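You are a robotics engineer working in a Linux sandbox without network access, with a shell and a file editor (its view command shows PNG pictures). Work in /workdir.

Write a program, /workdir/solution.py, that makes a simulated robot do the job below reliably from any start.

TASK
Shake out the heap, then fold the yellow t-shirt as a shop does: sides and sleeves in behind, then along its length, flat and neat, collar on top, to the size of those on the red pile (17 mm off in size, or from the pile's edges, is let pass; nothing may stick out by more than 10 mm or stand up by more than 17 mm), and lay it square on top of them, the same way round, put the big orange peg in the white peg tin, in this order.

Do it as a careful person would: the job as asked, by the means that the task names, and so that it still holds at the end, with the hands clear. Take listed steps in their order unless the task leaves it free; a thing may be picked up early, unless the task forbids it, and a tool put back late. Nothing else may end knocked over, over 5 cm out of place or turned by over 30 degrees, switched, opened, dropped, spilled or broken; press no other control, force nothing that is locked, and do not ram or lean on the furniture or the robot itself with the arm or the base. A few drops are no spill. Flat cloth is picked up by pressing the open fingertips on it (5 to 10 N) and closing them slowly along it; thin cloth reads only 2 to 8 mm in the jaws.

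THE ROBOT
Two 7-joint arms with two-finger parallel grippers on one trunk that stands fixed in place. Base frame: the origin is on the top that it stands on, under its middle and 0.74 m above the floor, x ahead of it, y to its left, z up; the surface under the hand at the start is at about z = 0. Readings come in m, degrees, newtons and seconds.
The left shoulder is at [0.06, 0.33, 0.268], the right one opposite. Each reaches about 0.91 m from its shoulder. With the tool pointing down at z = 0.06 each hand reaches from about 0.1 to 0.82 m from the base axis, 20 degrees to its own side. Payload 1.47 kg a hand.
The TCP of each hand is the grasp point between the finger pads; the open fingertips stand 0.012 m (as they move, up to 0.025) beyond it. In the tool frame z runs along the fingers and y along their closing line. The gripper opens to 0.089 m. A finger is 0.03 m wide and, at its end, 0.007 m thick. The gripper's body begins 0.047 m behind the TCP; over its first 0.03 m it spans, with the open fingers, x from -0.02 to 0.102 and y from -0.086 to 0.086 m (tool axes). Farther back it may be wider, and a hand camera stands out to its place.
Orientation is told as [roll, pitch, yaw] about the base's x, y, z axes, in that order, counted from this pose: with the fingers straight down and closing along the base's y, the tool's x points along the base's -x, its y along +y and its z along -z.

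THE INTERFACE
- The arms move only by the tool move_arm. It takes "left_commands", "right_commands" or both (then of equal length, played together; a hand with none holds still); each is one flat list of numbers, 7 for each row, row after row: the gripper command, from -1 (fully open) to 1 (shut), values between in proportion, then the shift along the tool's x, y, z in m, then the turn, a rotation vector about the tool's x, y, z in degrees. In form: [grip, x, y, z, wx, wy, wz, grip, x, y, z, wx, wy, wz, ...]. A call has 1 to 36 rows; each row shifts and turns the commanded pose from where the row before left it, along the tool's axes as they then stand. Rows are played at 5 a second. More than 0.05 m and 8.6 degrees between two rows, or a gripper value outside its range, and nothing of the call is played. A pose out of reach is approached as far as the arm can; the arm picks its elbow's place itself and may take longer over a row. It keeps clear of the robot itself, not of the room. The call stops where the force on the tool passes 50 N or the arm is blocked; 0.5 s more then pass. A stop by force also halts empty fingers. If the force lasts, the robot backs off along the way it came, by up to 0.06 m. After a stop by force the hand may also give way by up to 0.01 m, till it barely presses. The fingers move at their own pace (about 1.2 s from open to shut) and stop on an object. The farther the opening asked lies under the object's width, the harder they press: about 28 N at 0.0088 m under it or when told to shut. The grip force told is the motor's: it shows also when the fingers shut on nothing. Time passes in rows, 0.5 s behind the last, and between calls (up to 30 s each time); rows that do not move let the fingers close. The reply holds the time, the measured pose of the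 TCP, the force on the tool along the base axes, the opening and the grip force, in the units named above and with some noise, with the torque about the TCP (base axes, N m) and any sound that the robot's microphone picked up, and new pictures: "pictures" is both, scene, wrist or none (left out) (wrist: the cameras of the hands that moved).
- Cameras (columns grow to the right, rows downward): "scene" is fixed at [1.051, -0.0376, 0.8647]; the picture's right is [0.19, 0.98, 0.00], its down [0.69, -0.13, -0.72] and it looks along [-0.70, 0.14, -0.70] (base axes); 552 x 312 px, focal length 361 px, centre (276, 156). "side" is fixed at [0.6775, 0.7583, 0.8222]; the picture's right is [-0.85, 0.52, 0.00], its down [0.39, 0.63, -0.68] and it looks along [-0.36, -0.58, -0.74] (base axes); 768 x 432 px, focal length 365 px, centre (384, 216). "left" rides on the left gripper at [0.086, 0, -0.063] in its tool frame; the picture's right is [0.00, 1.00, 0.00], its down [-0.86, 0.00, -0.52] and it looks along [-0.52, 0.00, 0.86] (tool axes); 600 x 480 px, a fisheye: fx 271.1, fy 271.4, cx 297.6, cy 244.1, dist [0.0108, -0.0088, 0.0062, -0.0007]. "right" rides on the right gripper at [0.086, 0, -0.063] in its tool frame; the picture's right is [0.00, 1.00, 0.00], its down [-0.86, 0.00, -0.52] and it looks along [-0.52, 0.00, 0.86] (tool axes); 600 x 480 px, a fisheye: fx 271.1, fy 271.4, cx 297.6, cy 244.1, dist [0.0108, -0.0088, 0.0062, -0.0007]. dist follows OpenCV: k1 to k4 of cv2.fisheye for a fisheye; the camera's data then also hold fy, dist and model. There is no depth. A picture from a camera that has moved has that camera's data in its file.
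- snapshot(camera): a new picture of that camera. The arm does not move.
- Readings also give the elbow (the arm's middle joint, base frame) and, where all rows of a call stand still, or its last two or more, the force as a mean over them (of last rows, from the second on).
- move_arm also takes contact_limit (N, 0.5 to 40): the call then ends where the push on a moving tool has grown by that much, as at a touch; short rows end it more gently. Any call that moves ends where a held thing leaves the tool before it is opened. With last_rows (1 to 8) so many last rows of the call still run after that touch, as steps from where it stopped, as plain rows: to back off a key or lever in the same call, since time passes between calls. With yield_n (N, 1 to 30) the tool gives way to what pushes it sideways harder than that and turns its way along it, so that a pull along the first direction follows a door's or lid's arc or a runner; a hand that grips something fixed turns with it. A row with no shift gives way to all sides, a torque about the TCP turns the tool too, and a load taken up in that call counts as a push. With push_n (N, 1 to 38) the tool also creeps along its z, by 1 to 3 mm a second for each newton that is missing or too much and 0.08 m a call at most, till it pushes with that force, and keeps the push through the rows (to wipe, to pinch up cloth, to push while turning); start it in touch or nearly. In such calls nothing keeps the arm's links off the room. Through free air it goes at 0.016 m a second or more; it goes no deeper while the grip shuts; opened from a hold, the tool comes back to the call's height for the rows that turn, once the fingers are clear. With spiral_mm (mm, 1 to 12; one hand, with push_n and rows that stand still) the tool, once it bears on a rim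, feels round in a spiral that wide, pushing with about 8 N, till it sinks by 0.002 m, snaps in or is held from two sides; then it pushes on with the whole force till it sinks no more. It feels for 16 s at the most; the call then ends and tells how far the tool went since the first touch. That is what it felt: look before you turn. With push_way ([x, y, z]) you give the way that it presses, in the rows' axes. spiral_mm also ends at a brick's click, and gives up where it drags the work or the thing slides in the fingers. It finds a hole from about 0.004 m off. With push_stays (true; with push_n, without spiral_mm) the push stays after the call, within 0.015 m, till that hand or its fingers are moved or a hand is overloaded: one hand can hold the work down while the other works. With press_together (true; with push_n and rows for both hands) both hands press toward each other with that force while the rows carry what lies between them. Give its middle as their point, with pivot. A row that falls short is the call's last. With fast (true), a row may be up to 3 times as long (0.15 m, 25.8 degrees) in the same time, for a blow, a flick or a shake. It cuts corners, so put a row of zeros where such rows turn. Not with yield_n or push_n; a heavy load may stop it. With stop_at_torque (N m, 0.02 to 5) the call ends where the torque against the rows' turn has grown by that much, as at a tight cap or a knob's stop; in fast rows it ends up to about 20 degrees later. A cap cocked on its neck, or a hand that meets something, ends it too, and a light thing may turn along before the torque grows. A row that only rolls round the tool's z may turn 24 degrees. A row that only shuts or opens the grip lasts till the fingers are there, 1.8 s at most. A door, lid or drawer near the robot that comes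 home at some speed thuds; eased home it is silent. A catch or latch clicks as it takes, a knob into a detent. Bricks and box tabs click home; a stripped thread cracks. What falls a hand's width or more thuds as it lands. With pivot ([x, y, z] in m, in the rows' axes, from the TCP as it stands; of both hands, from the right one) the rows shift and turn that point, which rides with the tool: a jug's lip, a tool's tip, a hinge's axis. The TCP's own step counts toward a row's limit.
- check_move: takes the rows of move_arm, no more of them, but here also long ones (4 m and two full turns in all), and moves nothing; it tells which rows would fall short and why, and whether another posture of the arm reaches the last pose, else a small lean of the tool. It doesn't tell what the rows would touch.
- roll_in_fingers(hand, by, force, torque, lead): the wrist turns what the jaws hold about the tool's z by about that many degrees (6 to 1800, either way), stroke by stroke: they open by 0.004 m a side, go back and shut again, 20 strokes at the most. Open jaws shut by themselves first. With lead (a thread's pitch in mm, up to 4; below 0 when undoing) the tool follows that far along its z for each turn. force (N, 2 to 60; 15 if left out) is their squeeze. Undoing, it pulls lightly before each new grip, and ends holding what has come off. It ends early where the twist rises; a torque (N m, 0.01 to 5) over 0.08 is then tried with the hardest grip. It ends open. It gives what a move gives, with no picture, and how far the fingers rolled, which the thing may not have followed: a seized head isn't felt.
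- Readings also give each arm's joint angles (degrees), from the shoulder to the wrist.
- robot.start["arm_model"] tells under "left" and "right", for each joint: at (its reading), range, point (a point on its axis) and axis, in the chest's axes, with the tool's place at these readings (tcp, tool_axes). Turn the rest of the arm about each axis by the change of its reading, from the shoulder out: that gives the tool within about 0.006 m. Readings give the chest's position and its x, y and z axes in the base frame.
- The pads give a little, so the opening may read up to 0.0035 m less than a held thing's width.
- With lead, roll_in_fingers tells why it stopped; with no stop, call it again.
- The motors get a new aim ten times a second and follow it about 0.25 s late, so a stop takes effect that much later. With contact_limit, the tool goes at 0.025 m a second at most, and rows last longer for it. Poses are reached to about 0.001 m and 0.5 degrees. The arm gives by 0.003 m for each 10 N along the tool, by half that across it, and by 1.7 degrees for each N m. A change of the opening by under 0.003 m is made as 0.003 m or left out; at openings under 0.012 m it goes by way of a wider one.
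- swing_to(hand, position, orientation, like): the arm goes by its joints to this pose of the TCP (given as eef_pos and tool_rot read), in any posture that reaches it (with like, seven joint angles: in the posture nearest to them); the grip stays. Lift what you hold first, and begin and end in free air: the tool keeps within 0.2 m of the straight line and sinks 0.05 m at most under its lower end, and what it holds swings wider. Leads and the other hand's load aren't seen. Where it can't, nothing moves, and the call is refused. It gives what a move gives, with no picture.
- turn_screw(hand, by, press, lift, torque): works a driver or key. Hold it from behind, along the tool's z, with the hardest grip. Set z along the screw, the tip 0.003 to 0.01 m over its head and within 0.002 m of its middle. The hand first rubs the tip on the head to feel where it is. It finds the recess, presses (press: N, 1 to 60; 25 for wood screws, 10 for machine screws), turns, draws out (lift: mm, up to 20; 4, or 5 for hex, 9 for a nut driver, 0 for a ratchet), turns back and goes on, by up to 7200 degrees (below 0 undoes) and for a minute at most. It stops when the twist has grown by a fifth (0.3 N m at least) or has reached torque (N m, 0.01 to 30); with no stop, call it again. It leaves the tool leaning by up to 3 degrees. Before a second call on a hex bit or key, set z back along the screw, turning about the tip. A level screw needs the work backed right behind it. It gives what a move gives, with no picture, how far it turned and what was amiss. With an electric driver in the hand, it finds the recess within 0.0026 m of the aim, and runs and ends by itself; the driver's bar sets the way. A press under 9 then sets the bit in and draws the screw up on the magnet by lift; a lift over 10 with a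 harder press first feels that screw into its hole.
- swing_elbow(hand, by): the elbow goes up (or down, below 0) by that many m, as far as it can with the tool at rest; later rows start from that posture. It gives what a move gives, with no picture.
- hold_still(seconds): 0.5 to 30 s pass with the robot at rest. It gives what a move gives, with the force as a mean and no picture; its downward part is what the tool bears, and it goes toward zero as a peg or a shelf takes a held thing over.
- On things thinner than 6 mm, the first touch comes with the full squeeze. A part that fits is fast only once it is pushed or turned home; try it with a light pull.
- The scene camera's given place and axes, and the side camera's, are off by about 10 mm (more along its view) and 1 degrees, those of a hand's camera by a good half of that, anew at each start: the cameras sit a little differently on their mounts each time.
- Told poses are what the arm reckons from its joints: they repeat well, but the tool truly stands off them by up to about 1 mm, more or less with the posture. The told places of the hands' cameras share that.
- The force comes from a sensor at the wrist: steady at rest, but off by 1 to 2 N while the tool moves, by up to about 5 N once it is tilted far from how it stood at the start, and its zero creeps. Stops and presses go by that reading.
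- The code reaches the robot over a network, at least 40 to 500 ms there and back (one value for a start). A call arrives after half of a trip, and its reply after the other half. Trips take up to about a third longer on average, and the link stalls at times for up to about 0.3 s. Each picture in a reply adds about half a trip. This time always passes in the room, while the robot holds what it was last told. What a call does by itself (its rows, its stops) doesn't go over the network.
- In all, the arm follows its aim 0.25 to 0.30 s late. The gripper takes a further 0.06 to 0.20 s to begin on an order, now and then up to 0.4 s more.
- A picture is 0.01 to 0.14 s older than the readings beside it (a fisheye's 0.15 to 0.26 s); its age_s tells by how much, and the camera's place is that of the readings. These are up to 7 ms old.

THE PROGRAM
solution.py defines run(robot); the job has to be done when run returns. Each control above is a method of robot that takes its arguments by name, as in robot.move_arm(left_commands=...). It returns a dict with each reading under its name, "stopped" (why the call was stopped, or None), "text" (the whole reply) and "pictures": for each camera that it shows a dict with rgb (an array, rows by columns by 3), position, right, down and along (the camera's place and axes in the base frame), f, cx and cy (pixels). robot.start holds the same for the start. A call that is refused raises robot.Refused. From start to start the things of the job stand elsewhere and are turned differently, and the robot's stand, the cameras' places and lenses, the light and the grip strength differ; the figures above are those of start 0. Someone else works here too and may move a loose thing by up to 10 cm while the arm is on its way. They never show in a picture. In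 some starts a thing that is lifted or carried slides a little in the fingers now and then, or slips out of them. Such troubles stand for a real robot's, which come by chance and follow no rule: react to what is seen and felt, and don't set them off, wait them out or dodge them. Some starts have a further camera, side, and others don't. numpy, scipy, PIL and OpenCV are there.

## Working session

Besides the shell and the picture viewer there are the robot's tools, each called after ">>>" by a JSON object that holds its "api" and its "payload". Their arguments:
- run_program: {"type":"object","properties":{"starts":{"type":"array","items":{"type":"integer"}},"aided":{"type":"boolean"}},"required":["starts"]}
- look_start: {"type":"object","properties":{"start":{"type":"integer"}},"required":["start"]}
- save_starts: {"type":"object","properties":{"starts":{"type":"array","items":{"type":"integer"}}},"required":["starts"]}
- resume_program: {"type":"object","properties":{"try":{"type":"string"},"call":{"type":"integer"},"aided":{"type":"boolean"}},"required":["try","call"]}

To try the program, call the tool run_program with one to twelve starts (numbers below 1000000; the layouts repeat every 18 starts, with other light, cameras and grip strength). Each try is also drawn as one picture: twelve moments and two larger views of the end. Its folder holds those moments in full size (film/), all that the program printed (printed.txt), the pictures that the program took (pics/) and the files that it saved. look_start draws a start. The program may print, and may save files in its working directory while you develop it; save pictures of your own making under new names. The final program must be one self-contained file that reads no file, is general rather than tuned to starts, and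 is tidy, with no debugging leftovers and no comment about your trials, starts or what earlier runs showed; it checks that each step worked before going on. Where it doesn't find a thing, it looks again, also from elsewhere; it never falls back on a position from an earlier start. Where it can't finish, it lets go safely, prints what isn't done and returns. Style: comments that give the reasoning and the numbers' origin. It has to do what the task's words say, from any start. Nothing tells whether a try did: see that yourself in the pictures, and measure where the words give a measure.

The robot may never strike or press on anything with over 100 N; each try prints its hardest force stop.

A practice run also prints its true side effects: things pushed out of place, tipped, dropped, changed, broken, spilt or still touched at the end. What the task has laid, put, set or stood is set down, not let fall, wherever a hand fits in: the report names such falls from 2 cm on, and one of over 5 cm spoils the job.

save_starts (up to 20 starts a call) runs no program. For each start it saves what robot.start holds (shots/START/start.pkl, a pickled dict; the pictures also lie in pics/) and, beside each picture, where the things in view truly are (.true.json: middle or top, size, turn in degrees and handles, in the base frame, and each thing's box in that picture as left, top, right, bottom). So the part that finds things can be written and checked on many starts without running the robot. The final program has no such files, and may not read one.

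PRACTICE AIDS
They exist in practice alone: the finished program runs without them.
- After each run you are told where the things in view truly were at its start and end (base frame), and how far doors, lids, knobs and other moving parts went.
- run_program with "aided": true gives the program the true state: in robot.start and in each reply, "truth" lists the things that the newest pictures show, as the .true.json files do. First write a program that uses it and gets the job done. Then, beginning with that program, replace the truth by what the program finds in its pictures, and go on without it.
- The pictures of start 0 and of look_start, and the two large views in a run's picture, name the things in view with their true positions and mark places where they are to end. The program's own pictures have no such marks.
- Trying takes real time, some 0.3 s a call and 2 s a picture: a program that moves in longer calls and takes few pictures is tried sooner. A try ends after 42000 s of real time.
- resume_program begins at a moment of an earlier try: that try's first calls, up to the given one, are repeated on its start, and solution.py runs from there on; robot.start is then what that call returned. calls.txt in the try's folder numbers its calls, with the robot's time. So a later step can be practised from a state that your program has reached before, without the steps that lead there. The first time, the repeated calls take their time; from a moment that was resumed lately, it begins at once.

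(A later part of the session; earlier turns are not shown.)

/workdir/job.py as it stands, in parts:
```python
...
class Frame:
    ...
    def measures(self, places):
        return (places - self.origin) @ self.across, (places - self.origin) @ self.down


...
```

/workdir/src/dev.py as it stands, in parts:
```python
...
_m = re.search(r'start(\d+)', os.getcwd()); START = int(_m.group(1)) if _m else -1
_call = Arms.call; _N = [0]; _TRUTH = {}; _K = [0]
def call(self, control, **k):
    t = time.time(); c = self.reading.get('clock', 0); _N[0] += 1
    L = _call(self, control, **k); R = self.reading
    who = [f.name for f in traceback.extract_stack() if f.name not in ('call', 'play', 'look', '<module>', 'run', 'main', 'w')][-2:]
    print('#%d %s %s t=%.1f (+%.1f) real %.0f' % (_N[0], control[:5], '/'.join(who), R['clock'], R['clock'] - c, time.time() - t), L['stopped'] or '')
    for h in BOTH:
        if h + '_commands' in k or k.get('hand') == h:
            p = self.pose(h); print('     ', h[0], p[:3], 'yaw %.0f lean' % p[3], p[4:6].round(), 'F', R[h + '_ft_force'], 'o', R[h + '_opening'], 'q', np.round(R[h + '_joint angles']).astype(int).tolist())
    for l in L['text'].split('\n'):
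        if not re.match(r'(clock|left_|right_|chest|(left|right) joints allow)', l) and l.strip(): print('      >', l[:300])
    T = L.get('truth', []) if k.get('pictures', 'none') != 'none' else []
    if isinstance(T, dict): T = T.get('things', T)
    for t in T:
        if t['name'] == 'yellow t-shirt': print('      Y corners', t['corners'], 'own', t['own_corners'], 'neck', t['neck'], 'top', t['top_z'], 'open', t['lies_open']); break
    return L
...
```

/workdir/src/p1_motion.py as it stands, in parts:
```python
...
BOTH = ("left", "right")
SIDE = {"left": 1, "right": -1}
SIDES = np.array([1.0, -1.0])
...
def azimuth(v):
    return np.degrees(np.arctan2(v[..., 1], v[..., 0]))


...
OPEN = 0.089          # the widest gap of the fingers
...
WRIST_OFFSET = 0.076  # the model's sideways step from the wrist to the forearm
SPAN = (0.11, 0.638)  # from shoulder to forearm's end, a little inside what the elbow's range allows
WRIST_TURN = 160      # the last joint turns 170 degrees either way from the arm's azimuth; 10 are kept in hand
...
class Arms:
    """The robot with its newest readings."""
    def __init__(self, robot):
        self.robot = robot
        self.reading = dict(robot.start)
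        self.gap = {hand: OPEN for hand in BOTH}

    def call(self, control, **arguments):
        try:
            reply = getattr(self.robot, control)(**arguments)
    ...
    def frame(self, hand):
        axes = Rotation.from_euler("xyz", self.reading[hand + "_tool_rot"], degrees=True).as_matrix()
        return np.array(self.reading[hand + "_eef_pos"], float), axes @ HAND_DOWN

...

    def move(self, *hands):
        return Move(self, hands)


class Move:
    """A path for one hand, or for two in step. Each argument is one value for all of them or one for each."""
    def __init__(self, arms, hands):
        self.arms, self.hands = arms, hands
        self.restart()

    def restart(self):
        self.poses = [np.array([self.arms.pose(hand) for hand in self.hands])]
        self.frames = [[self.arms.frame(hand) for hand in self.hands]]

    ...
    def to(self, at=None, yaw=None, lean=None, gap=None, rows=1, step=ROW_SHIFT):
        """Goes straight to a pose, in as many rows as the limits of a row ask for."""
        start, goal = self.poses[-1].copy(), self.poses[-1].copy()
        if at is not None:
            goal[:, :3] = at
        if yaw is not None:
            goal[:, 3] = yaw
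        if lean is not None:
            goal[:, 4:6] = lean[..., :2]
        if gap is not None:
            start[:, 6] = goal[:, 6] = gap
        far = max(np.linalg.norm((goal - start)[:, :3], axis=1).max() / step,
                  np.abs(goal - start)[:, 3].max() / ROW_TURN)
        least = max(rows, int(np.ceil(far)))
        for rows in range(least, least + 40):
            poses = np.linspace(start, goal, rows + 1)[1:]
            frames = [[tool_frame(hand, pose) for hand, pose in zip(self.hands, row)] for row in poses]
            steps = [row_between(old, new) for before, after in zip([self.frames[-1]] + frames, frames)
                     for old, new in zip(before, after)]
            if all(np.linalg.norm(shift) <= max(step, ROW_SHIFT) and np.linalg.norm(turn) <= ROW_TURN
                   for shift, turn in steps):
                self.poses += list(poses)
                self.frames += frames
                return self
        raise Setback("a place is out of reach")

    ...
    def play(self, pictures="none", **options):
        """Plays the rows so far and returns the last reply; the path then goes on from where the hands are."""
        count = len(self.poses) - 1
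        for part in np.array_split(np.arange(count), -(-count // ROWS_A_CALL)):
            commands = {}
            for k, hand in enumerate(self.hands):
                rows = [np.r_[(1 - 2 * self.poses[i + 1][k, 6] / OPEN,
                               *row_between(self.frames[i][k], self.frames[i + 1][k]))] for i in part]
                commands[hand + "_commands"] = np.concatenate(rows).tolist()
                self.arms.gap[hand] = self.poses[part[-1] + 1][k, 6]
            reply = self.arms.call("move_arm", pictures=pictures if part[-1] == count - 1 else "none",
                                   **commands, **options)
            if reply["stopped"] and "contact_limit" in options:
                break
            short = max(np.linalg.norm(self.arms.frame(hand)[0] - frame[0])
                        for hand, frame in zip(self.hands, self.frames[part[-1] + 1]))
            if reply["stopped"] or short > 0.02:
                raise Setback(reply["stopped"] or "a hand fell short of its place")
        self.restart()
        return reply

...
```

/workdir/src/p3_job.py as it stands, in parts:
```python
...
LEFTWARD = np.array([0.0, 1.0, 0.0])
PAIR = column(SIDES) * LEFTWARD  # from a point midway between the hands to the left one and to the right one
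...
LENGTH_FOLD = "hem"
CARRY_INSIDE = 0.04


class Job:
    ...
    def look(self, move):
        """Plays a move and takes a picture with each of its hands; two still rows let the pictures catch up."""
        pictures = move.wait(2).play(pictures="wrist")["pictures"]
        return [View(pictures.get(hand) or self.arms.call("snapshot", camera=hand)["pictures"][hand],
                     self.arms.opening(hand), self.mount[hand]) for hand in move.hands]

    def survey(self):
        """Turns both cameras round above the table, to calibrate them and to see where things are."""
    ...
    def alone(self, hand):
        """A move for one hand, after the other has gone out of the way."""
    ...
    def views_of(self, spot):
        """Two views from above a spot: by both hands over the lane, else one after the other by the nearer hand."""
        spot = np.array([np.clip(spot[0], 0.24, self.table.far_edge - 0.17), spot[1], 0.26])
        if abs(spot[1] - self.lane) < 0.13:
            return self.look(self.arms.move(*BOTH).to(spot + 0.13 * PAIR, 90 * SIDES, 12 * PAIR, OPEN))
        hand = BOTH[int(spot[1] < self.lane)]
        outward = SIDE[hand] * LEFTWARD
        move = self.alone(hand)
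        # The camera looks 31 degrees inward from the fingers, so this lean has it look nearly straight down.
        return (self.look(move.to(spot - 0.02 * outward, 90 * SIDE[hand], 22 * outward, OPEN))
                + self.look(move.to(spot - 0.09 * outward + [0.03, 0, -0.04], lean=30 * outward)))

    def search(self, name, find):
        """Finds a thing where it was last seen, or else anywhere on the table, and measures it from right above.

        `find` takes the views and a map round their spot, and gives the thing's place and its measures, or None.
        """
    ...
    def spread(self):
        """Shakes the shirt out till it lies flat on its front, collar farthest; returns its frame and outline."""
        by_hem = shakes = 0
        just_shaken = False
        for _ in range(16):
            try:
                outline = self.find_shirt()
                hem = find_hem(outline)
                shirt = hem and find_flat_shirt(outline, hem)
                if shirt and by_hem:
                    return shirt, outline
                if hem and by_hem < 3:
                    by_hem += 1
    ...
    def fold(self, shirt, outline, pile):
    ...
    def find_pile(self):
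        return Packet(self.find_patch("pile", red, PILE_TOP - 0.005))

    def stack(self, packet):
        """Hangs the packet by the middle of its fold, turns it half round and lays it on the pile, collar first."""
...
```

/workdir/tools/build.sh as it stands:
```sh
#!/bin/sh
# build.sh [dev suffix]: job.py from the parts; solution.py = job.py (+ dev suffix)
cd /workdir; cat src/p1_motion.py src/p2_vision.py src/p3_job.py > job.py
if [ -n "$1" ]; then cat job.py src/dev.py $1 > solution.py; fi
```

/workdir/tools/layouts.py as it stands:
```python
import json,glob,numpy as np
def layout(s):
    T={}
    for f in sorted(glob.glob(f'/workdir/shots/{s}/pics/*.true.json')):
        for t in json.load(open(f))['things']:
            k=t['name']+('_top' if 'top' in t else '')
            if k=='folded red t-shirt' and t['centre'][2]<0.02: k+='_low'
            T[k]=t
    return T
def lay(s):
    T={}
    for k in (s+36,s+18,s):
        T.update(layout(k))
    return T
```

```bash
cd /workdir && cat runs/012_start6/log.txt | cut -c1-230 | head -150
```

```text
#1 swing survey/swing t=6.5 (+6.5) real 13 
      r [ 0.36  -0.28   0.275] yaw -140 lean [-7. -6.] F [-0.5, 0.4, 0.5] o 0.0889 q [7, -26, 5, 129, -2, 86, 152]
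#2 swing survey/swing t=13.2 (+6.7) real 15 
      l [0.36  0.28  0.275] yaw 140 lean [-8.  6.] F [-0.1, 0.2, 0.2] o 0.0889 q [8, -26, 4, 129, -3, 86, 152]
#3 move_ _run_code/survey t=14.5 (+1.3) real 8 
      l [0.36  0.28  0.275] yaw 140 lean [-8.  6.] F [-0.1, 0.2, 0.2] o 0.0889 q [8, -26, 4, 129, -3, 86, 152]
      r [ 0.36  -0.28   0.275] yaw -140 lean [-8. -7.] F [-0.3, 0.6, 0.3] o 0.0889 q [7, -26, 5, 128, -3, 86, 152]
#4 move_ _run_code/survey t=17.1 (+2.6) real 9 
      l [0.36  0.29  0.275] yaw 90 lean [-0. 20.] F [-0.5, 0.2, 0.0] o 0.0889 q [17, -29, 6, 133, -16, 84, 114]
      r [ 0.36  -0.289  0.275] yaw -90 lean [ -0. -20.] F [-0.3, 0.3, 0.5] o 0.0889 q [17, -29, 5, 134, -16, 84, 114]
#5 move_ _run_code/survey t=20.4 (+3.3) real 10 
      l [0.33  0.279 0.275] yaw -0 lean [20. -0.] F [-0.2, 0.4, 0.1] o 0.0889 q [40, -65, -16, 155, -26, 73, 35]
      r [ 0.33  -0.281  0.275] yaw -0 lean [20.  0.] F [-0.5, 0.9, -0.1] o 0.0889 q [41, -66, -16, 155, -26, 73, 36]
#6 move_ _run_code/survey t=23.6 (+3.2) real 9 
      l [0.361 0.28  0.214] yaw -80 lean [  2. -10.] F [0.5, 0.3, -0.2] o 0.0889 q [68, -62, -49, 146, -36, 78, -38]
      r [ 0.361 -0.281  0.215] yaw 80 lean [ 2. 10.] F [0.0, 0.4, -0.1] o 0.0889 q [68, -62, -49, 146, -36, 79, -38]
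#7 move_ _run_code/survey t=27.8 (+4.2) real 12 
      l [0.41  0.199 0.181] yaw 45 lean [11. 10.] F [0.0, 0.0, 0.0] o 0.0889 q [50, -22, -20, 143, -26, 57, 91]
      r [ 0.41  -0.199  0.18 ] yaw -45 lean [ 11. -10.] F [-0.3, 1.0, 0.2] o 0.0889 q [50, -22, -20, 143, -26, 57, 90]
   STOCK lane 0.105 xe 0.726 {'shirt': array([0.593, 0.576, 0.   ]), 'pile': array([0.356, 0.645, 0.   ]), 'peg': array([ 0.307, -0.164,  0.   ]), 'tin': array([ 0.394, -0.268,  0.   ])}
#8 move_ views_of/alone t=32.7 (+4.9) real 9 
      r [ 0.36  -0.301  0.26 ] yaw -90 lean [ 0. -0.] F [-0.6, 0.7, 0.1] o 0.0889 q [37, -39, -24, 138, -15, 79, 111]
#9 move_ search/views_of t=35.6 (+2.9) real 8 
      l [0.355 0.626 0.261] yaw 90 lean [-0. 22.] F [-0.4, -0.2, 0.0] o 0.0889 q [20, -35, -45, 132, -47, 72, 84]
#10 move_ search/views_of t=37.1 (+1.5) real 5 
      l [0.387 0.555 0.22 ] yaw 90 lean [ 0. 30.] F [-0.5, 0.2, 0.0] o 0.0889 q [21, -29, -35, 142, -51, 67, 102]
   KEEP 1 ['find_pile'] (array([0.355, 0.659]), np.float64(0.035))
   PACKET [0.358 0.659] collar az -1.7  0.174 x 0.212 out 0.002
#11 move_ _run_code/<lambda> t=39.4 (+2.3) real 5 
      l [0.39  0.235 0.261] yaw 90 lean [ 0. 12.] F [-0.2, 0.0, -0.1] o 0.0889 q [40, -23, -14, 129, -16, 80, 122]
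      r [ 0.39  -0.025  0.26 ] yaw -90 lean [ -0. -12.] F [-0.5, -0.1, 0.4] o 0.0889 q [50, 2, -3, 104, -8, 83, 139]
== hem
#12 move_ lay_by_hem/take t=42.8 (+3.4) real 7 
      l [0.28  0.25  0.007] yaw 90 lean [ 0. -0.] F [0.0, 0.5, 0.1] o 0.0 q [37, -21, -23, 176, -20, 24, 122]
      r [ 0.281 -0.042  0.007] yaw -90 lean [ 0. -0.] F [-0.5, 0.6, 0.1] o 0.0 q [52, 4, 0, 151, 0, 25, 143]
#13 move_ attempt/lay_by_hem t=47.8 (+5.0) real 13 
      l [0.556 0.25  0.297] yaw 90 lean [ 0. -0.] F [-0.4, 0.3, -0.3] o 0.0 q [42, 5, -35, 96, 3, 79, 97]
      r [ 0.556 -0.041  0.298] yaw -90 lean [ 0. -0.] F [-0.2, 0.2, 0.1] o 0.0 q [40, 20, -13, 76, 4, 85, 118]
#14 move_ attempt/lay_by_hem t=51.7 (+3.9) real 9 
      l [0.237 0.25  0.012] yaw 90 lean [ 0. -0.] F [0.2, 0.4, -0.2] o 0.0 q [51, -41, -47, 181, -48, 40, 143]
      r [ 0.223 -0.039  0.007] yaw -90 lean [-0. -0.] F [0.0, 0.3, 0.1] o 0.0 q [57, 0, 3, 157, 0, 24, 151]
      > left hand out of reach, approached as far as the arm can: row 11 (row 11: the arm would meet the robot's body; short by 0.015 m and 0.0 degrees)
FAIL hem a hand fell short of its place
#15 move_ attempt/let_go t=54.0 (+2.3) real 4 
      l [0.236 0.25  0.179] yaw 90 lean [ 0. -0.] F [0.2, 0.2, 0.1] o 0.0347 q [58, -69, -26, 164, -24, 84, 141]
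      r [ 0.223 -0.039  0.181] yaw -90 lean [0. 0.] F [-0.1, 0.2, 0.0] o 0.0347 q [60, -26, 1, 145, 0, 60, 150]
#16 move_ _run_code/<lambda> t=56.2 (+2.2) real 4 
      l [0.391 0.235 0.26 ] yaw 90 lean [ 0. 12.] F [-0.3, -0.2, 0.1] o 0.0889 q [70, -29, -37, 128, -26, 84, 132]
      r [ 0.39  -0.023  0.259] yaw -90 lean [  0. -12.] F [0.0, 0.4, 0.5] o 0.0886 q [53, 2, -6, 104, -8, 82, 139]
== side1
#17 move_ fold_side/take t=62.9 (+6.7) real 12 
      l [0.216 0.247 0.007] yaw -0 lean [-1.  1.] F [-0.1, 0.5, 0.1] o 0.0 q [72, -74, -79, 180, -78, 75, 72]
      r [0.458 0.319 0.006] yaw -0 lean [5. 8.] F [-0.4, 0.4, -0.4] o 0.0 q [58, 70, 2, 41, -2, 58, 59]
#18 move_ attempt/fold_side t=67.1 (+4.2) real 9 
      l [0.216 0.127 0.089] yaw -0 lean [ 0. -0.] F [0.4, 0.2, -0.3] o 0.0301 q [113, -67, -62, 163, -58, 75, 97]
      r [0.457 0.055 0.088] yaw -0 lean [-0.  0.] F [-0.6, 0.5, 0.1] o 0.0301 q [43, 23, 1, 106, 0, 51, 44]
#19 move_ _run_code/<lambda> t=70.1 (+3.0) real 6 
      l [0.391 0.235 0.259] yaw 90 lean [-0. 12.] F [-0.1, 0.6, 0.3] o 0.0889 q [95, -43, -52, 126, -39, 95, 146]
      r [ 0.39  -0.025  0.26 ] yaw -90 lean [ -0. -12.] F [-1.0, 0.7, 0.1] o 0.0889 q [54, 2, -7, 104, -8, 83, 139]
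== side-1
#20 move_ fold_side/take t=77.8 (+7.7) real 18 
      l [ 0.455 -0.112  0.006] yaw -0 lean [-0.  0.] F [0.0, 0.0, 0.0] o 0.0 q [82, 47, -42, 95, 38, 53, 25]
      r [ 0.218 -0.038  0.006] yaw 0 lean [-0.  0.] F [-0.5, 1.0, 0.0] o 0.0 q [70, 0, -9, 157, 0, 23, 61]
#21 move_ attempt/fold_side t=82.1 (+4.3) real 9 
      l [0.454 0.159 0.088] yaw -0 lean [ 0. -0.] F [0.3, 0.4, 0.1] o 0.0301 q [97, 8, -74, 135, 12, 43, 15]
      r [0.217 0.084 0.088] yaw 0 lean [ 0. -0.] F [-0.3, 0.1, -0.4] o 0.0301 q [73, 5, -3, 132, 0, 44, 69]
#22 move_ _run_code/<lambda> t=84.9 (+2.8) real 5 
      l [0.391 0.235 0.26 ] yaw 90 lean [-0. 12.] F [0.1, 0.8, 0.4] o 0.0889 q [68, -28, -35, 128, -26, 84, 131]
      r [ 0.391 -0.025  0.259] yaw -90 lean [  0. -12.] F [-0.7, 0.5, 0.2] o 0.0889 q [60, 2, -13, 104, -8, 82, 138]
== collar
#23 move_ fold_length/take t=88.6 (+3.7) real 7 
      l [0.544 0.176 0.007] yaw 90 lean [-0.  0.] F [0.3, -0.4, -0.4] o 0.0 q [56, 32, -39, 118, 30, 40, 87]
      r [0.544 0.032 0.007] yaw -90 lean [-0. -0.] F [-0.6, 0.7, 0.1] o 0.0 q [50, 41, -15, 94, 14, 47, 119]
#24 move_ attempt/fold_length t=93.7 (+5.1) real 10 
      l [0.163 0.177 0.092] yaw 90 lean [ 0. -0.] F [-0.4, 0.8, -0.1] o 0.0399 q [85, -69, -36, 177, -36, 71, 173]
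      r [0.162 0.031 0.092] yaw -90 lean [-0.  0.] F [-0.2, 0.3, 0.6] o 0.0399 q [77, -8, -3, 146, 0, 42, 165]
#25 move_ _run_code/<lambda> t=95.7 (+2.0) real 5 
      l [0.39  0.236 0.26 ] yaw 90 lean [-0. 12.] F [-0.4, 0.0, 0.2] o 0.0889 q [90, -39, -49, 127, -36, 92, 142]
      r [ 0.391 -0.024  0.261] yaw -90 lean [  0. -12.] F [-0.3, 0.8, 0.3] o 0.0889 q [64, 2, -17, 104, -8, 82, 139]
== length
#26 move_ fold_length/take t=99.2 (+3.5) real 6 
      l [0.22  0.167 0.008] yaw 90 lean [ 0. -0.] F [0.3, 0.3, -0.1] o 0.0 q [88, -31, -59, 174, -51, 35, 169]
      r [0.219 0.041 0.007] yaw -90 lean [ 0. -0.] F [0.0, 0.5, 0.1] o 0.0 q [73, 10, -6, 143, 2, 27, 155]
#27 move_ attempt/fold_length t=103.7 (+4.5) real 12 
      l [0.515 0.167 0.097] yaw 90 lean [-0.  0.] F [0.0, 0.6, 0.5] o 0.0301 q [132, -32, -106, 120, -38, 56, 136]
      r [0.515 0.041 0.098] yaw -90 lean [-0. -0.] F [-0.4, 0.4, 0.4] o 0.0301 q [54, 30, -17, 96, 10, 56, 123]
#28 move_ _run_code/<lambda> t=105.5 (+1.8) real 4 
      l [0.389 0.235 0.26 ] yaw 90 lean [ 0. 12.] F [0.1, 0.4, -0.3] o 0.0886 q [86, -37, -47, 127, -35, 90, 141]
      r [ 0.389 -0.025  0.259] yaw -90 lean [  0. -12.] F [0.0, 1.3, 0.5] o 0.0889 q [65, 2, -18, 105, -7, 82, 138]
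   PACKET [0.472 0.105] collar az -0.0  0.186 x 0.224 out 0.000
== stack
#29 move_ views_of/alone t=108.1 (+2.6) real 5 
      r [ 0.362 -0.299  0.263] yaw -90 lean [ 0. -0.] F [-0.4, 0.1, -0.1] o 0.0889 q [50, -43, -32, 137, -22, 82, 119]
#30 move_ search/views_of t=111.0 (+2.9) real 6 
      l [0.354 0.639 0.261] yaw 90 lean [-0. 22.] F [0.2, 0.4, 0.3] o 0.0886 q [54, -67, -56, 128, -72, 104, 99]
#31 move_ search/views_of t=112.5 (+1.5) real 4 
      l [0.386 0.57  0.219] yaw 90 lean [-0. 30.] F [-0.1, 0.3, -0.2] o 0.0886 q [62, -61, -58, 138, -75, 101, 115]
   KEEP 2 ['find_pile'] (array([0.354, 0.658]), np.float64(0.0346))
   PACKET [0.356 0.658] collar az -1.5  0.173 x 0.212 out 0.002
#32 move_ stack/take t=116.8 (+4.3) real 9 
      l [0.366 0.209 0.188] yaw -49 lean [-0.  7.] F [-0.4, 0.8, 0.2] o 0.0886 q [112, -70, -60, 136, -56, 102, 26]
#33 move_ stack/take t=120.8 (+4.0) real 8 
      l [0.397 0.105 0.008] yaw -90 lean [0. 0.] F [0.6, 0.4, -0.1] o 0.0 q [131, -81, -91, 135, -84, 83, -4]
#34 move_ attempt/stack t=123.3 (+2.5) real 7 
      l [0.555 0.107 0.284] yaw -90 lean [0. 0.] F [0.4, 0.3, -0.1] o 0.0 q [150, -62, -74, 83, -63, 108, -29]
#35 move_ attempt/stack t=128.6 (+5.3) real 11 
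      l [0.518 0.654 0.288] yaw 88 lean [0. 0.] F [0.1, 0.5, 0.0] o 0.0 q [92, -55, -82, 78, -57, 103, 85]
#36 move_ attempt/stack t=133.4 (+4.8) real 11 
      l [0.251 0.659 0.131] yaw 88 lean [ 0. -0.] F [0.3, 0.3, -0.1] o 0.0399 q [31, -73, -72, 136, -65, 90, 78]
   PACKET [0.351 0.659] collar az -1.4  0.185 x 0.225 out 0.001
== peg
#37 move_ views_of/alone t=136.1 (+2.7) real 6 
      l [0.36  0.436 0.258] yaw 90 lean [-0.  0.] F [0.4, 0.0, 0.0] o 0.0889 q [51, -56, -47, 134, -38, 91, 109]
#38 move_ search/views_of t=138.5 (+2.4) real 8 
      r [ 0.393 -0.249  0.259] yaw -90 lean [ -0. -22.] F [-0.3, -0.1, 0.8] o 0.0889 q [54, -20, -22, 126, -26, 86, 129]
#39 move_ search/views_of t=140.0 (+1.5) real 5 
      r [ 0.423 -0.178  0.219] yaw -90 lean [  0. -30.] F [-0.6, 0.4, 1.1] o 0.0889 q [56, 0, -18, 116, -24, 84, 134]
#40 move_ search/views_of t=141.9 (+1.9) real 6 
      r [ 0.308 -0.144  0.26 ] yaw -90 lean [ -0. -22.] F [-0.3, 0.2, 0.4] o 0.0889 q [64, -19, -13, 125, -17, 91, 146]
#41 move_ search/views_of t=143.4 (+1.5) real 6 
      r [ 0.337 -0.073  0.22 ] yaw -90 lean [  0. -30.] F [-0.3, 0.1, 0.6] o 0.0889 q [65, 3, -10, 112, -16, 90, 148]
   KEEP 3 ['find_peg'] []
#42 move_ views_of/alone t=145.3 (+1.9) real 6 
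      r [ 0.36  -0.301  0.26 ] yaw -90 lean [-0.  0.] F [-0.6, 0.4, 0.2] o 0.0889 q [51, -44, -33, 138, -22, 82, 119]
#43 move_ search/views_of t=147.8 (+2.5) real 8 
      l [0.301 0.48  0.261] yaw 90 lean [-0. 22.] F [-0.3, 0.3, 0.2] o 0.0889 q [41, -61, -32, 146, -48, 99, 112]
#44 move_ search/views_of t=150.1 (+2.3) real 7 
      l [0.329 0.411 0.22 ] yaw 90 lean [ 0. 30.] F [-0.5, 0.4, -0.4] o 0.0889 q [48, -46, -30, 149, -46, 91, 127]
   KEEP 4 ['find_peg'] []
#45 move_ search/views_of t=152.0 (+1.9) real 7 
      l [0.5   0.479 0.26 ] yaw 90 lean [ 0. 22.] F [0.1, 0.4, 0.1] o 0.0889 q [61, -14, -62, 116, -37, 74, 101]
#46 move_ search/views_of t=153.5 (+1.5) real 6 
      l [0.53  0.409 0.22 ] yaw 90 lean [-0. 30.] F [0.3, 0.1, 0.1] o 0.0889 q [64, 3, -61, 116, -30, 67, 106]
   KEEP 5 ['find_peg'] []
#47 move_ search/views_of t=156.1 (+2.6) real 9 
      l [0.3  0.23 0.26] yaw 90 lean [ 0. 22.] F [-0.2, 0.4, -0.2] o 0.0889 q [73, -36, -25, 136, -27, 96, 146]
#48 move_ search/views_of t=157.6 (+1.5) real 6 
      l [0.33  0.159 0.219] yaw 90 lean [-0. 30.] F [-0.3, 0.3, 0.1] o 0.0889 q [76, -12, -26, 126, -23, 89, 147]
   KEEP 6 ['find_peg'] []
#49 move_ search/views_of t=159.7 (+2.1) real 7 
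      l [0.5   0.231 0.261] yaw 90 lean [ 0. 22.] F [-0.4, 0.1, 0.0] o 0.0889 q [62, 2, -38, 107, -20, 81, 118]
#50 move_ search/views_of t=161.2 (+1.5) real 6 
      l [0.529 0.16  0.22 ] yaw 90 lean [-0. 30.] F [-0.2, 0.5, 0.1] o 0.0889 q [66, 22, -40, 94, -12, 83, 119]
   KEEP 7 ['find_peg'] []
#51 move_ search/views_of t=164.2 (+3.0) real 12 
      l [0.301 0.13  0.259] yaw 90 lean [ 0. 12.] F [0.1, 0.5, 0.0] o 0.0889 q [79, -28, -26, 130, -19, 86, 150]
      r [ 0.301 -0.13   0.26 ] yaw -90 lean [ -0. -12.] F [-0.4, 0.2, 0.0] o 0.0889 q [62, -25, -13, 130, -13, 84, 144]
   KEEP 8 ['find_peg'] []
#52 move_ search/views_of t=167.2 (+3.0) real 11 
      l [0.5   0.131 0.259] yaw 90 lean [ 0. 12.] F [-0.2, 0.5, -0.2] o 0.0889 q [74, 8, -47, 100, -5, 79, 118]
```

```bash
cd /workdir && ls runs/011_start0/pics | head -50; for s in $(seq 0 37); do [ -f shots/$s/pics/000_side.png ] && echo -n "$s "; done; echo; sed -n 1,60p base.py | head -80; grep -n "pictures" exp/e011.py | head
```

```text
000_left.json
000_left.png
000_right.json
000_right.png
000_scene.json
000_scene.png
000_side.json
000_side.png
005_left.json
005_left.png
005_right.json
005_right.png
006_left.json
006_left.png
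006_right.json
006_right.png
007_left.json
007_left.png
007_right.json
007_right.png
009_left.json
009_left.png
009_right.json
009_right.png
010_left.json
010_left.png
010_right.json
010_right.png
012_right.json
012_right.png
013_right.json
013_right.png
015_right.json
015_right.png
019_right.json
019_right.png
022_left.json
022_left.png
026_left.json
026_left.png
026_right.json
026_right.png
031_left.json
031_left.png
031_right.json
031_right.png
034_left.json
034_left.png
034_right.json
034_right.png
0 1 2 3 4 5 6 7 8 9 10 11 12 13 14 15 16 17 18 19 20 21 22 23 24 25 26 27 28 29 30 31 32 33 34 35 36 37 
import numpy as np, time, os, re, json
from scipy.spatial.transform import Rotation as Rot
np.set_printoptions(precision=3,suppress=True,linewidth=200)
R0=np.diag([-1.,1.,-1.])
HANDS=('left','right'); SIDE={'left':1,'right':-1}
def rpy(r=0,p=0,y=0): return Rot.from_euler('xyz',[r,p,y],degrees=True).as_matrix()@R0
def to_rpy(R): return Rot.from_matrix(R@R0).as_euler('xyz',degrees=True)
def unit(v): v=np.asarray(v,float); return v/np.linalg.norm(v)
def frame(z,x):
    z=unit(z); x=np.asarray(x,float); x=unit(x-z*(x@z)); return np.column_stack([x,np.cross(z,x),z])
def hdir(a): a=np.radians(a); return np.array([np.cos(a),np.sin(a),0.])
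def tool(cam,lean=0,toward=None):
    """camera side at azimuth cam; fingers lean by `lean` toward azimuth `toward`"""
    R=frame([0,0,-1],hdir(cam))
    if lean: R=Rot.from_rotvec(np.cross([0,0,-1],hdir(toward))*np.radians(lean)).as_matrix()@R
    return R
def rodr(a,t):
    K=np.array([[0,-a[2],a[1]],[a[2],0,-a[0]],[-a[1],a[0],0]]); return np.eye(3)+np.sin(t)*K+(1-np.cos(t))*K@K
class Kin:
    def __init__(s,m,chest):
        s.at=np.radians(m['at']); s.pt=np.array(m['point'])+chest; s.ax=np.array([unit(a) for a in m['axis']])
        s.tcp=np.array(m['tcp'])+chest; s.R=np.array(m['tool_axes']).T; s.R=Rot.from_matrix(s.R).as_matrix()
        s.lim=np.radians(m['range'])
    def fk(s,q):
        R=np.eye(3); t=np.zeros(3); P=[];A=[]
        for i in range(7):
            P.append(R@s.pt[i]+t); A.append(R@s.ax[i])
            Ri=rodr(s.ax[i],q[i]-s.at[i]); t=t+R@(s.pt[i]-Ri@s.pt[i]); R=R@Ri
        return R@s.tcp+t,R@s.R,np.array(P),np.array(A)
    def ik(s,p,R,q,it=60,pref=None):
        q=np.array(q,float)
        for k in range(it):
            x,Rc,P,A=s.fk(q)
            e=np.r_[p-x,0.3*Rot.from_matrix(R@Rc.T).as_rotvec()]
            if np.linalg.norm(e)<2e-4 and (pref is None or k>it//2): break
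            J=np.vstack([np.cross(A,x-P).T,0.3*A.T])
            Ji=J.T@np.linalg.inv(J@J.T+1e-4*np.eye(6)); dq=Ji@e
            if pref is not None and k<it//2: dq+=0.3*(np.eye(7)-Ji@J)@(pref(q)-q)
            dq*=min(1,0.3/np.abs(dq).max())
            q=np.clip(q+dq,s.lim[:,0]+0.03,s.lim[:,1]-0.03)
        return q,np.linalg.norm(e)
    def posture(s,p,R):
        d=p-s.pt[0]; az=np.arctan2(d[1],d[0])*s.ax[0][2]
        best=None
        for j7 in (0,2,-2):
            q,e=s.ik(p,R,[az,0,0,1.9,0,1.3,j7],pref=lambda q:np.r_[q[0],q[1],0,q[3],q[4]*0.5,q[5],q[6]*0.8])
            c=e*100+abs(q[2])*0.3+abs(q[4])*0.1+abs(q[6])*0.05
            if best is None or c<best[0]: best=(c,q,e)
        return best[1],best[2]
class Track:
    def __init__(s,p,R,g): s.p=[np.array(p,float)]; s.R=[R]; s.g=[g]
    def need(s,p,R,step,turn):
        p=s.p[-1] if p is None else np.array(p,float); R=s.R[-1] if R is None else R
        return int(np.ceil(max(np.linalg.norm(p-s.p[-1])/step,np.degrees(Rot.from_matrix(s.R[-1].T@R).magnitude())/turn)-1e-6))
    def to(s,p=None,R=None,g=None,n=1,step=0.048,turn=8.4):
        p,R=s.ease(p,R)
        n=max(n,s.need(p,R,step,turn))
        p0,Ra,g0=s.p[-1],s.R[-1],s.g[-1]
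        p=p0 if p is None else np.array(p,float); R=Ra if R is None else R; g=g0 if g is None else g
        w=Rot.from_matrix(Ra.T@R).as_rotvec()
56:        l,r=tr(); both(l,r,[0.36+dx,0.28+dy,z],[0.36+dx,-0.28-dy,z],tool(cam,le,cam),tool(-cam,le,-cam)); l.wait(2); b.play(l,r,pictures='wrist')
60:    r=b.track('right').to(flat(peg)+UP*0.15,tool(cam,10,cam),g=G(0.045)).wait(2); b.play(r,pictures='wrist')
62:    r=b.track('right').to(flat(peg)+UP*0.06,tool(cam)).to(flat(peg)+UP*0.028,n=2).wait(1).to(g=G(0.008)).wait(1).by(UP*0.12); b.play(r,pictures='wrist')
64:    r=b.track('right').to(tin+UP*0.14).wait(2); b.play(r,pictures='wrist')
68:    r=b.track('right').to(g=G(0.028)).by(UP*0.12).wait(2); b.play(r,pictures='wrist')
72:    l=b.track('left').to(flat(c)+[-0.10,-0.08,0.22],tool(100,15,100)).wait(2); b.play(l,pictures='wrist')
82:    b.play(l,r,pictures='wrist')
87:    l,r=tr(); both(l,r,[x0,yc+0.22,0.36],[x0,yc-0.22,0.36]); b.play(l,r,contact_limit=2,pictures='wrist')
94:        l,r=tr(); both(l,r,[x,y+0.10,z],[x,y-0.10,z],tool(90,12,90),tool(-90,12,-90),g=-1); l.wait(2); print('LOOK',tag); b.play(l,r,pictures='wrist')
110:        l,r=tr(); both(l,r,neck+[-0.03,-0.04,0.12],[0.3,yc-0.33,0.3],tool(90,25,90),None); l.wait(2); b.play(l,r,pictures='wrist')
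```

```bash
cd /workdir && python3 - <<'E'
import sys; sys.path.insert(0,'tools')
from layouts import lay
import numpy as np
for n in range(18):
    T=lay(n)
    print(n,' | '.join('%s %s'%(k[:14],np.round(t.get('centre',t.get('top',[0,0]))[:2],2).tolist())+(' yaw %d'%t['yaw'] if 'red' in k else '') for k,t in T.items() if not k.endswith('_low') and 'towel' not in k and t.get('centre',[0,0,0])[2]<0.2))
E
```

```text
0 yellow t-shirt [0.57, 0.54] | big orange peg [0.24, -0.28] | white peg tin_ [0.38, -0.4] | folded red t-s [0.24, 0.53] yaw -110 | white peg tin [0.38, -0.4] | teal swim shor [0.55, -0.37]
1 yellow t-shirt [0.58, 0.58] | big orange peg [0.3, -0.25] | white peg tin_ [0.37, -0.38] | folded red t-s [0.33, 0.52] yaw -66 | white peg tin [0.37, -0.38] | teal swim shor [0.6, -0.37]
2 yellow t-shirt [0.52, 0.47] | big orange peg [0.21, -0.23] | white peg tin_ [0.32, -0.35] | folded red t-s [0.21, 0.55] yaw -82 | white peg tin [0.32, -0.35] | teal swim shor [0.5, -0.37]
3 yellow t-shirt [0.62, 0.59] | big orange peg [0.3, -0.21] | white peg tin_ [0.4, -0.33] | folded red t-s [0.34, 0.57] yaw -90 | white peg tin [0.4, -0.33] | teal swim shor [0.6, -0.32]
4 yellow t-shirt [0.6, 0.46] | big orange peg [0.31, -0.28] | white peg tin_ [0.42, -0.35] | white peg tin [0.42, -0.35] | folded red t-s [0.3, 0.53] yaw -102 | teal swim shor [0.6, -0.37]
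5 yellow t-shirt [0.6, 0.32] | big orange peg [0.31, -0.44] | white peg tin_ [0.34, -0.54] | folded red t-s [0.32, 0.4] yaw -95
6 yellow t-shirt [0.58, 0.57] | big orange peg [0.31, -0.16] | white peg tin_ [0.39, -0.27] | white peg tin [0.39, -0.27] | teal swim shor [0.6, -0.27] | folded red t-s [0.36, 0.66] yaw -92
7 yellow t-shirt [0.56, 0.56] | big orange peg [0.26, -0.23] | white peg tin_ [0.33, -0.36] | folded red t-s [0.29, 0.52] yaw -82 | white peg tin [0.33, -0.36]
8 yellow t-shirt [0.58, 0.42] | big orange peg [0.31, -0.38] | white peg tin_ [0.4, -0.56] | folded red t-s [0.35, 0.33] yaw -106 | white peg tin [0.4, -0.56]
9 yellow t-shirt [0.6, 0.41] | big orange peg [0.3, -0.41] | white peg tin_ [0.37, -0.54] | folded red t-s [0.29, 0.4] yaw -77 | white peg tin [0.37, -0.54] | teal swim shor [0.6, -0.52]
10 yellow t-shirt [0.44, 0.66] | big orange peg [0.16, -0.18] | white peg tin_ [0.27, -0.28] | folded red t-s [0.17, 0.65] yaw -90 | teal swim shor [0.44, -0.27] | white peg tin [0.27, -0.28]
11 yellow t-shirt [0.58, 0.32] | big orange peg [0.3, -0.51] | white peg tin_ [0.37, -0.63] | folded red t-s [0.34, 0.26] yaw -94 | white peg tin [0.37, -0.63]
12 yellow t-shirt [0.56, 0.18] | big orange peg [0.26, -0.54] | white peg tin [0.3, -0.67] | folded red t-s [0.3, 0.2] yaw -77 | white peg tin_ [0.3, -0.67]
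13 yellow t-shirt [0.54, 0.17] | big orange peg [0.25, -0.56] | white peg tin_ [0.29, -0.68] | white peg tin [0.29, -0.68] | folded red t-s [0.29, 0.22] yaw -102
14 yellow t-shirt [0.53, 0.56] | big orange peg [0.2, -0.18] | white peg tin_ [0.3, -0.32] | folded red t-s [0.24, 0.6] yaw -82 | teal swim shor [0.5, -0.32] | white peg tin [0.3, -0.32]
15 yellow t-shirt [0.62, 0.44] | big orange peg [0.29, -0.41] | white peg tin_ [0.34, -0.51] | folded red t-s [0.29, 0.38] yaw -84 | white peg tin [0.34, -0.51]
16 yellow t-shirt [0.6, 0.32] | big orange peg [0.3, -0.53] | white peg tin_ [0.43, -0.63] | folded red t-s [0.32, 0.3] yaw -89 | white peg tin [0.43, -0.63]
17 yellow t-shirt [0.56, 0.66] | big orange peg [0.26, -0.14] | white peg tin_ [0.32, -0.3] | teal swim shor [0.55, -0.27] | folded red t-s [0.29, 0.62] yaw -61 | white peg tin [0.32, -0.3]
```

```bash
cd /workdir && python3 - <<'E'
import re
p='src/p1_motion.py'; s=open(p).read()
s=s.replace("SPAN = (0.11, 0.638)","SPAN = (0.145, 0.638)")
s=s.replace("""        self.gap = {hand: OPEN for hand in BOTH}

    def call""","""        self.gap = {hand: OPEN for hand in BOTH}
        self.lean = {hand: np.zeros(2) for hand in BOTH}  # as last asked for, without what reach added to it

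    def call""")
s=s.replace("""    def move(self, *hands):
        return Move(self, hands)
""","""    def raise_elbow(self, hand):
        \"\"\"The elbow wanders sideways from move to move, and low down it soon is in the other joints' way.\"\"\"
        if abs(self.reading[hand + "_joint angles"][2]) > 25:
            self.call("swing_elbow", hand=hand, by=0.3)

    def move(self, *hands):
        return Move(self, hands)
""")
s=s.replace("""        self.arms, self.hands = arms, hands
        self.restart()
""","""        self.arms, self.hands = arms, hands
        self.lean = np.array([arms.lean[hand] for hand in hands])
        self.restart()
""")
s=s.replace("""        if lean is not None:
            goal[:, 4:6] = lean[..., :2]
        if gap""","""        if lean is not None:
            self.lean[:] = lean[..., :2]
        if at is not None or lean is not None:
            goal[:, 4:6] = self.lean
        if gap""")
s=s.replace("""                self.arms.gap[hand] = self.poses[part[-1] + 1][k, 6]
""","""                self.arms.gap[hand], self.arms.lean[hand] = self.poses[part[-1] + 1][k, 6], self.lean[k].copy()
""")
open(p,'w').write(s)
p='src/p3_job.py'; s=open(p).read()
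s=s.replace("""        if abs(spot[1] - self.lane) < 0.13:
            return self.look(self.arms.move(*BOTH).to(spot + 0.13 * PAIR, 90 * SIDES, 12 * PAIR, OPEN))
        hand = BOTH[int(spot[1] < self.lane)]
        outward = SIDE[hand] * LEFTWARD
        move = self.alone(hand)
        # The camera looks 31 degrees inward from the fingers, so this lean has it look nearly straight down.
        return (self.look(move.to(spot - 0.02 * outward, 90 * SIDE[hand], 22 * outward, OPEN))
                + self.look(move.to(spot - 0.09 * outward + [0.03, 0, -0.04], lean=30 * outward)))
""","""        if abs(spot[1] - self.lane) < 0.13:
            views = self.look(self.arms.move(*BOTH).to(spot + 0.13 * PAIR, 90 * SIDES, 12 * PAIR, OPEN))
        else:
            hand = BOTH[int(spot[1] < self.lane)]
            outward = SIDE[hand] * LEFTWARD
            move = self.alone(hand)
            # The camera looks 31 degrees inward from the fingers, so this lean has it look nearly straight down.
            views = (self.look(move.to(spot - 0.02 * outward, 90 * SIDE[hand], 22 * outward, OPEN))
                     + self.look(move.to(spot - 0.09 * outward + [0.03, 0, -0.04], lean=30 * outward)))
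        for hand in BOTH:
            self.arms.raise_elbow(hand)
        return views
""")
s=s.replace("for _ in range(16):","for _ in range(ROUNDS):").replace("CARRY_INSIDE = 0.04\n","CARRY_INSIDE = 0.04\nROUNDS = 16\n")
open(p,'w').write(s)
p='src/dev.py'; s=open(p).read()
s=s.replace("""    L = _call(self, control, **k); R = self.reading
    who = [f.name for f in traceback.extract_stack() if f.name not in ('call', 'play', 'look', '<module>', 'run', 'main', 'w')][-2:]
""","""    names = [f.name for f in traceback.extract_stack() if f.name not in ('call', 'play', 'look', '<module>', 'run', 'main', 'w')]; who = names[-2:]
    if k.get('pictures') == 'none' and set(names) & SCENE: k['pictures'] = 'both'
    L = _call(self, control, **k); R = self.reading
""").replace("_call = Arms.call;","SCENE = set()\n_call = Arms.call;")
open(p,'w').write(s)
E
cat > exp/e013.py <<'E'
SCENE = {'fold_side', 'fold_length', 'stack'}
V = {0: (0, 0, .04), 1: (90, 30, .04), 3: (0, 30, .03), 4: (90, 0, .03), 5: (0, 0, .05), 7: (90, 30, .05), 8: (0, 30, .04), 9: (90, 0, .04), 15: (0, 15, .03), 2: (90, 15, .04), 16: (0, 15, .05), 14: (90, 15, .03)}
STRIP_YAW, FOLD_LEAN, CARRY_INSIDE = V[START % 18]; ROUNDS = 6
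def main(robot):
    j = Job(robot); j.survey(); pile = j.find_pile()
    sh, o = j.spread(); print('FLAT', sh.origin, azimuth(sh.down)); print('flat', file=sys.stderr)
    p = j.fold(sh, o, pile); print('folded %.3f x %.3f out %.3f' % (p.width, p.length, p.sticks_out), file=sys.stderr)
    pile, p = j.stack(p); print('stacked %.3f x %.3f out %.3f' % (p.width, p.length, p.sticks_out), pile.frame.measures(p.centre), file=sys.stderr)
E
sed -i 's/^Mock.hold_still=.*/Mock.hold_still=lambda s,seconds:s.out(1); Mock.swing_elbow=lambda s,hand,by:s.out(2)/' tools/mock2.py
tools/build.sh exp/e013.py && python3 tools/mock2.py 2>&1 | tail -50
```

```text
0 lane 0.00 xe 0.68
   clock 162 calls 45
1 lane 0.01 xe 0.68
   clock 163 calls 45
2 lane 0.04 xe 0.63
   clock 160 calls 43
3 lane 0.05 xe 0.73
   clock 161 calls 44
4 lane 0.00 xe 0.73
   clock 161 calls 44
5 lane 0.00 xe 0.73
   clock 165 calls 45
6 lane 0.10 xe 0.68
   clock 160 calls 43
7 lane 0.03 xe 0.68
   clock 161 calls 44
8 lane -0.03 xe 0.68
   clock 160 calls 44
9 lane 0.00 xe 0.73
   clock 160 calls 44
10 lane 0.09 xe 0.58
   clock 161 calls 43
11 lane -0.10 xe 0.68
   clock 166 calls 46
12 lane -0.16 xe 0.68
   clock 168 calls 47
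13 lane -0.14 xe 0.68
   clock 166 calls 46
14 lane 0.08 xe 0.63
   clock 160 calls 43
15 lane 0.00 xe 0.73
   clock 159 calls 44
16 lane -0.06 xe 0.73
   clock 167 calls 46
17 lane 0.13 xe 0.68
   clock 162 calls 44
```

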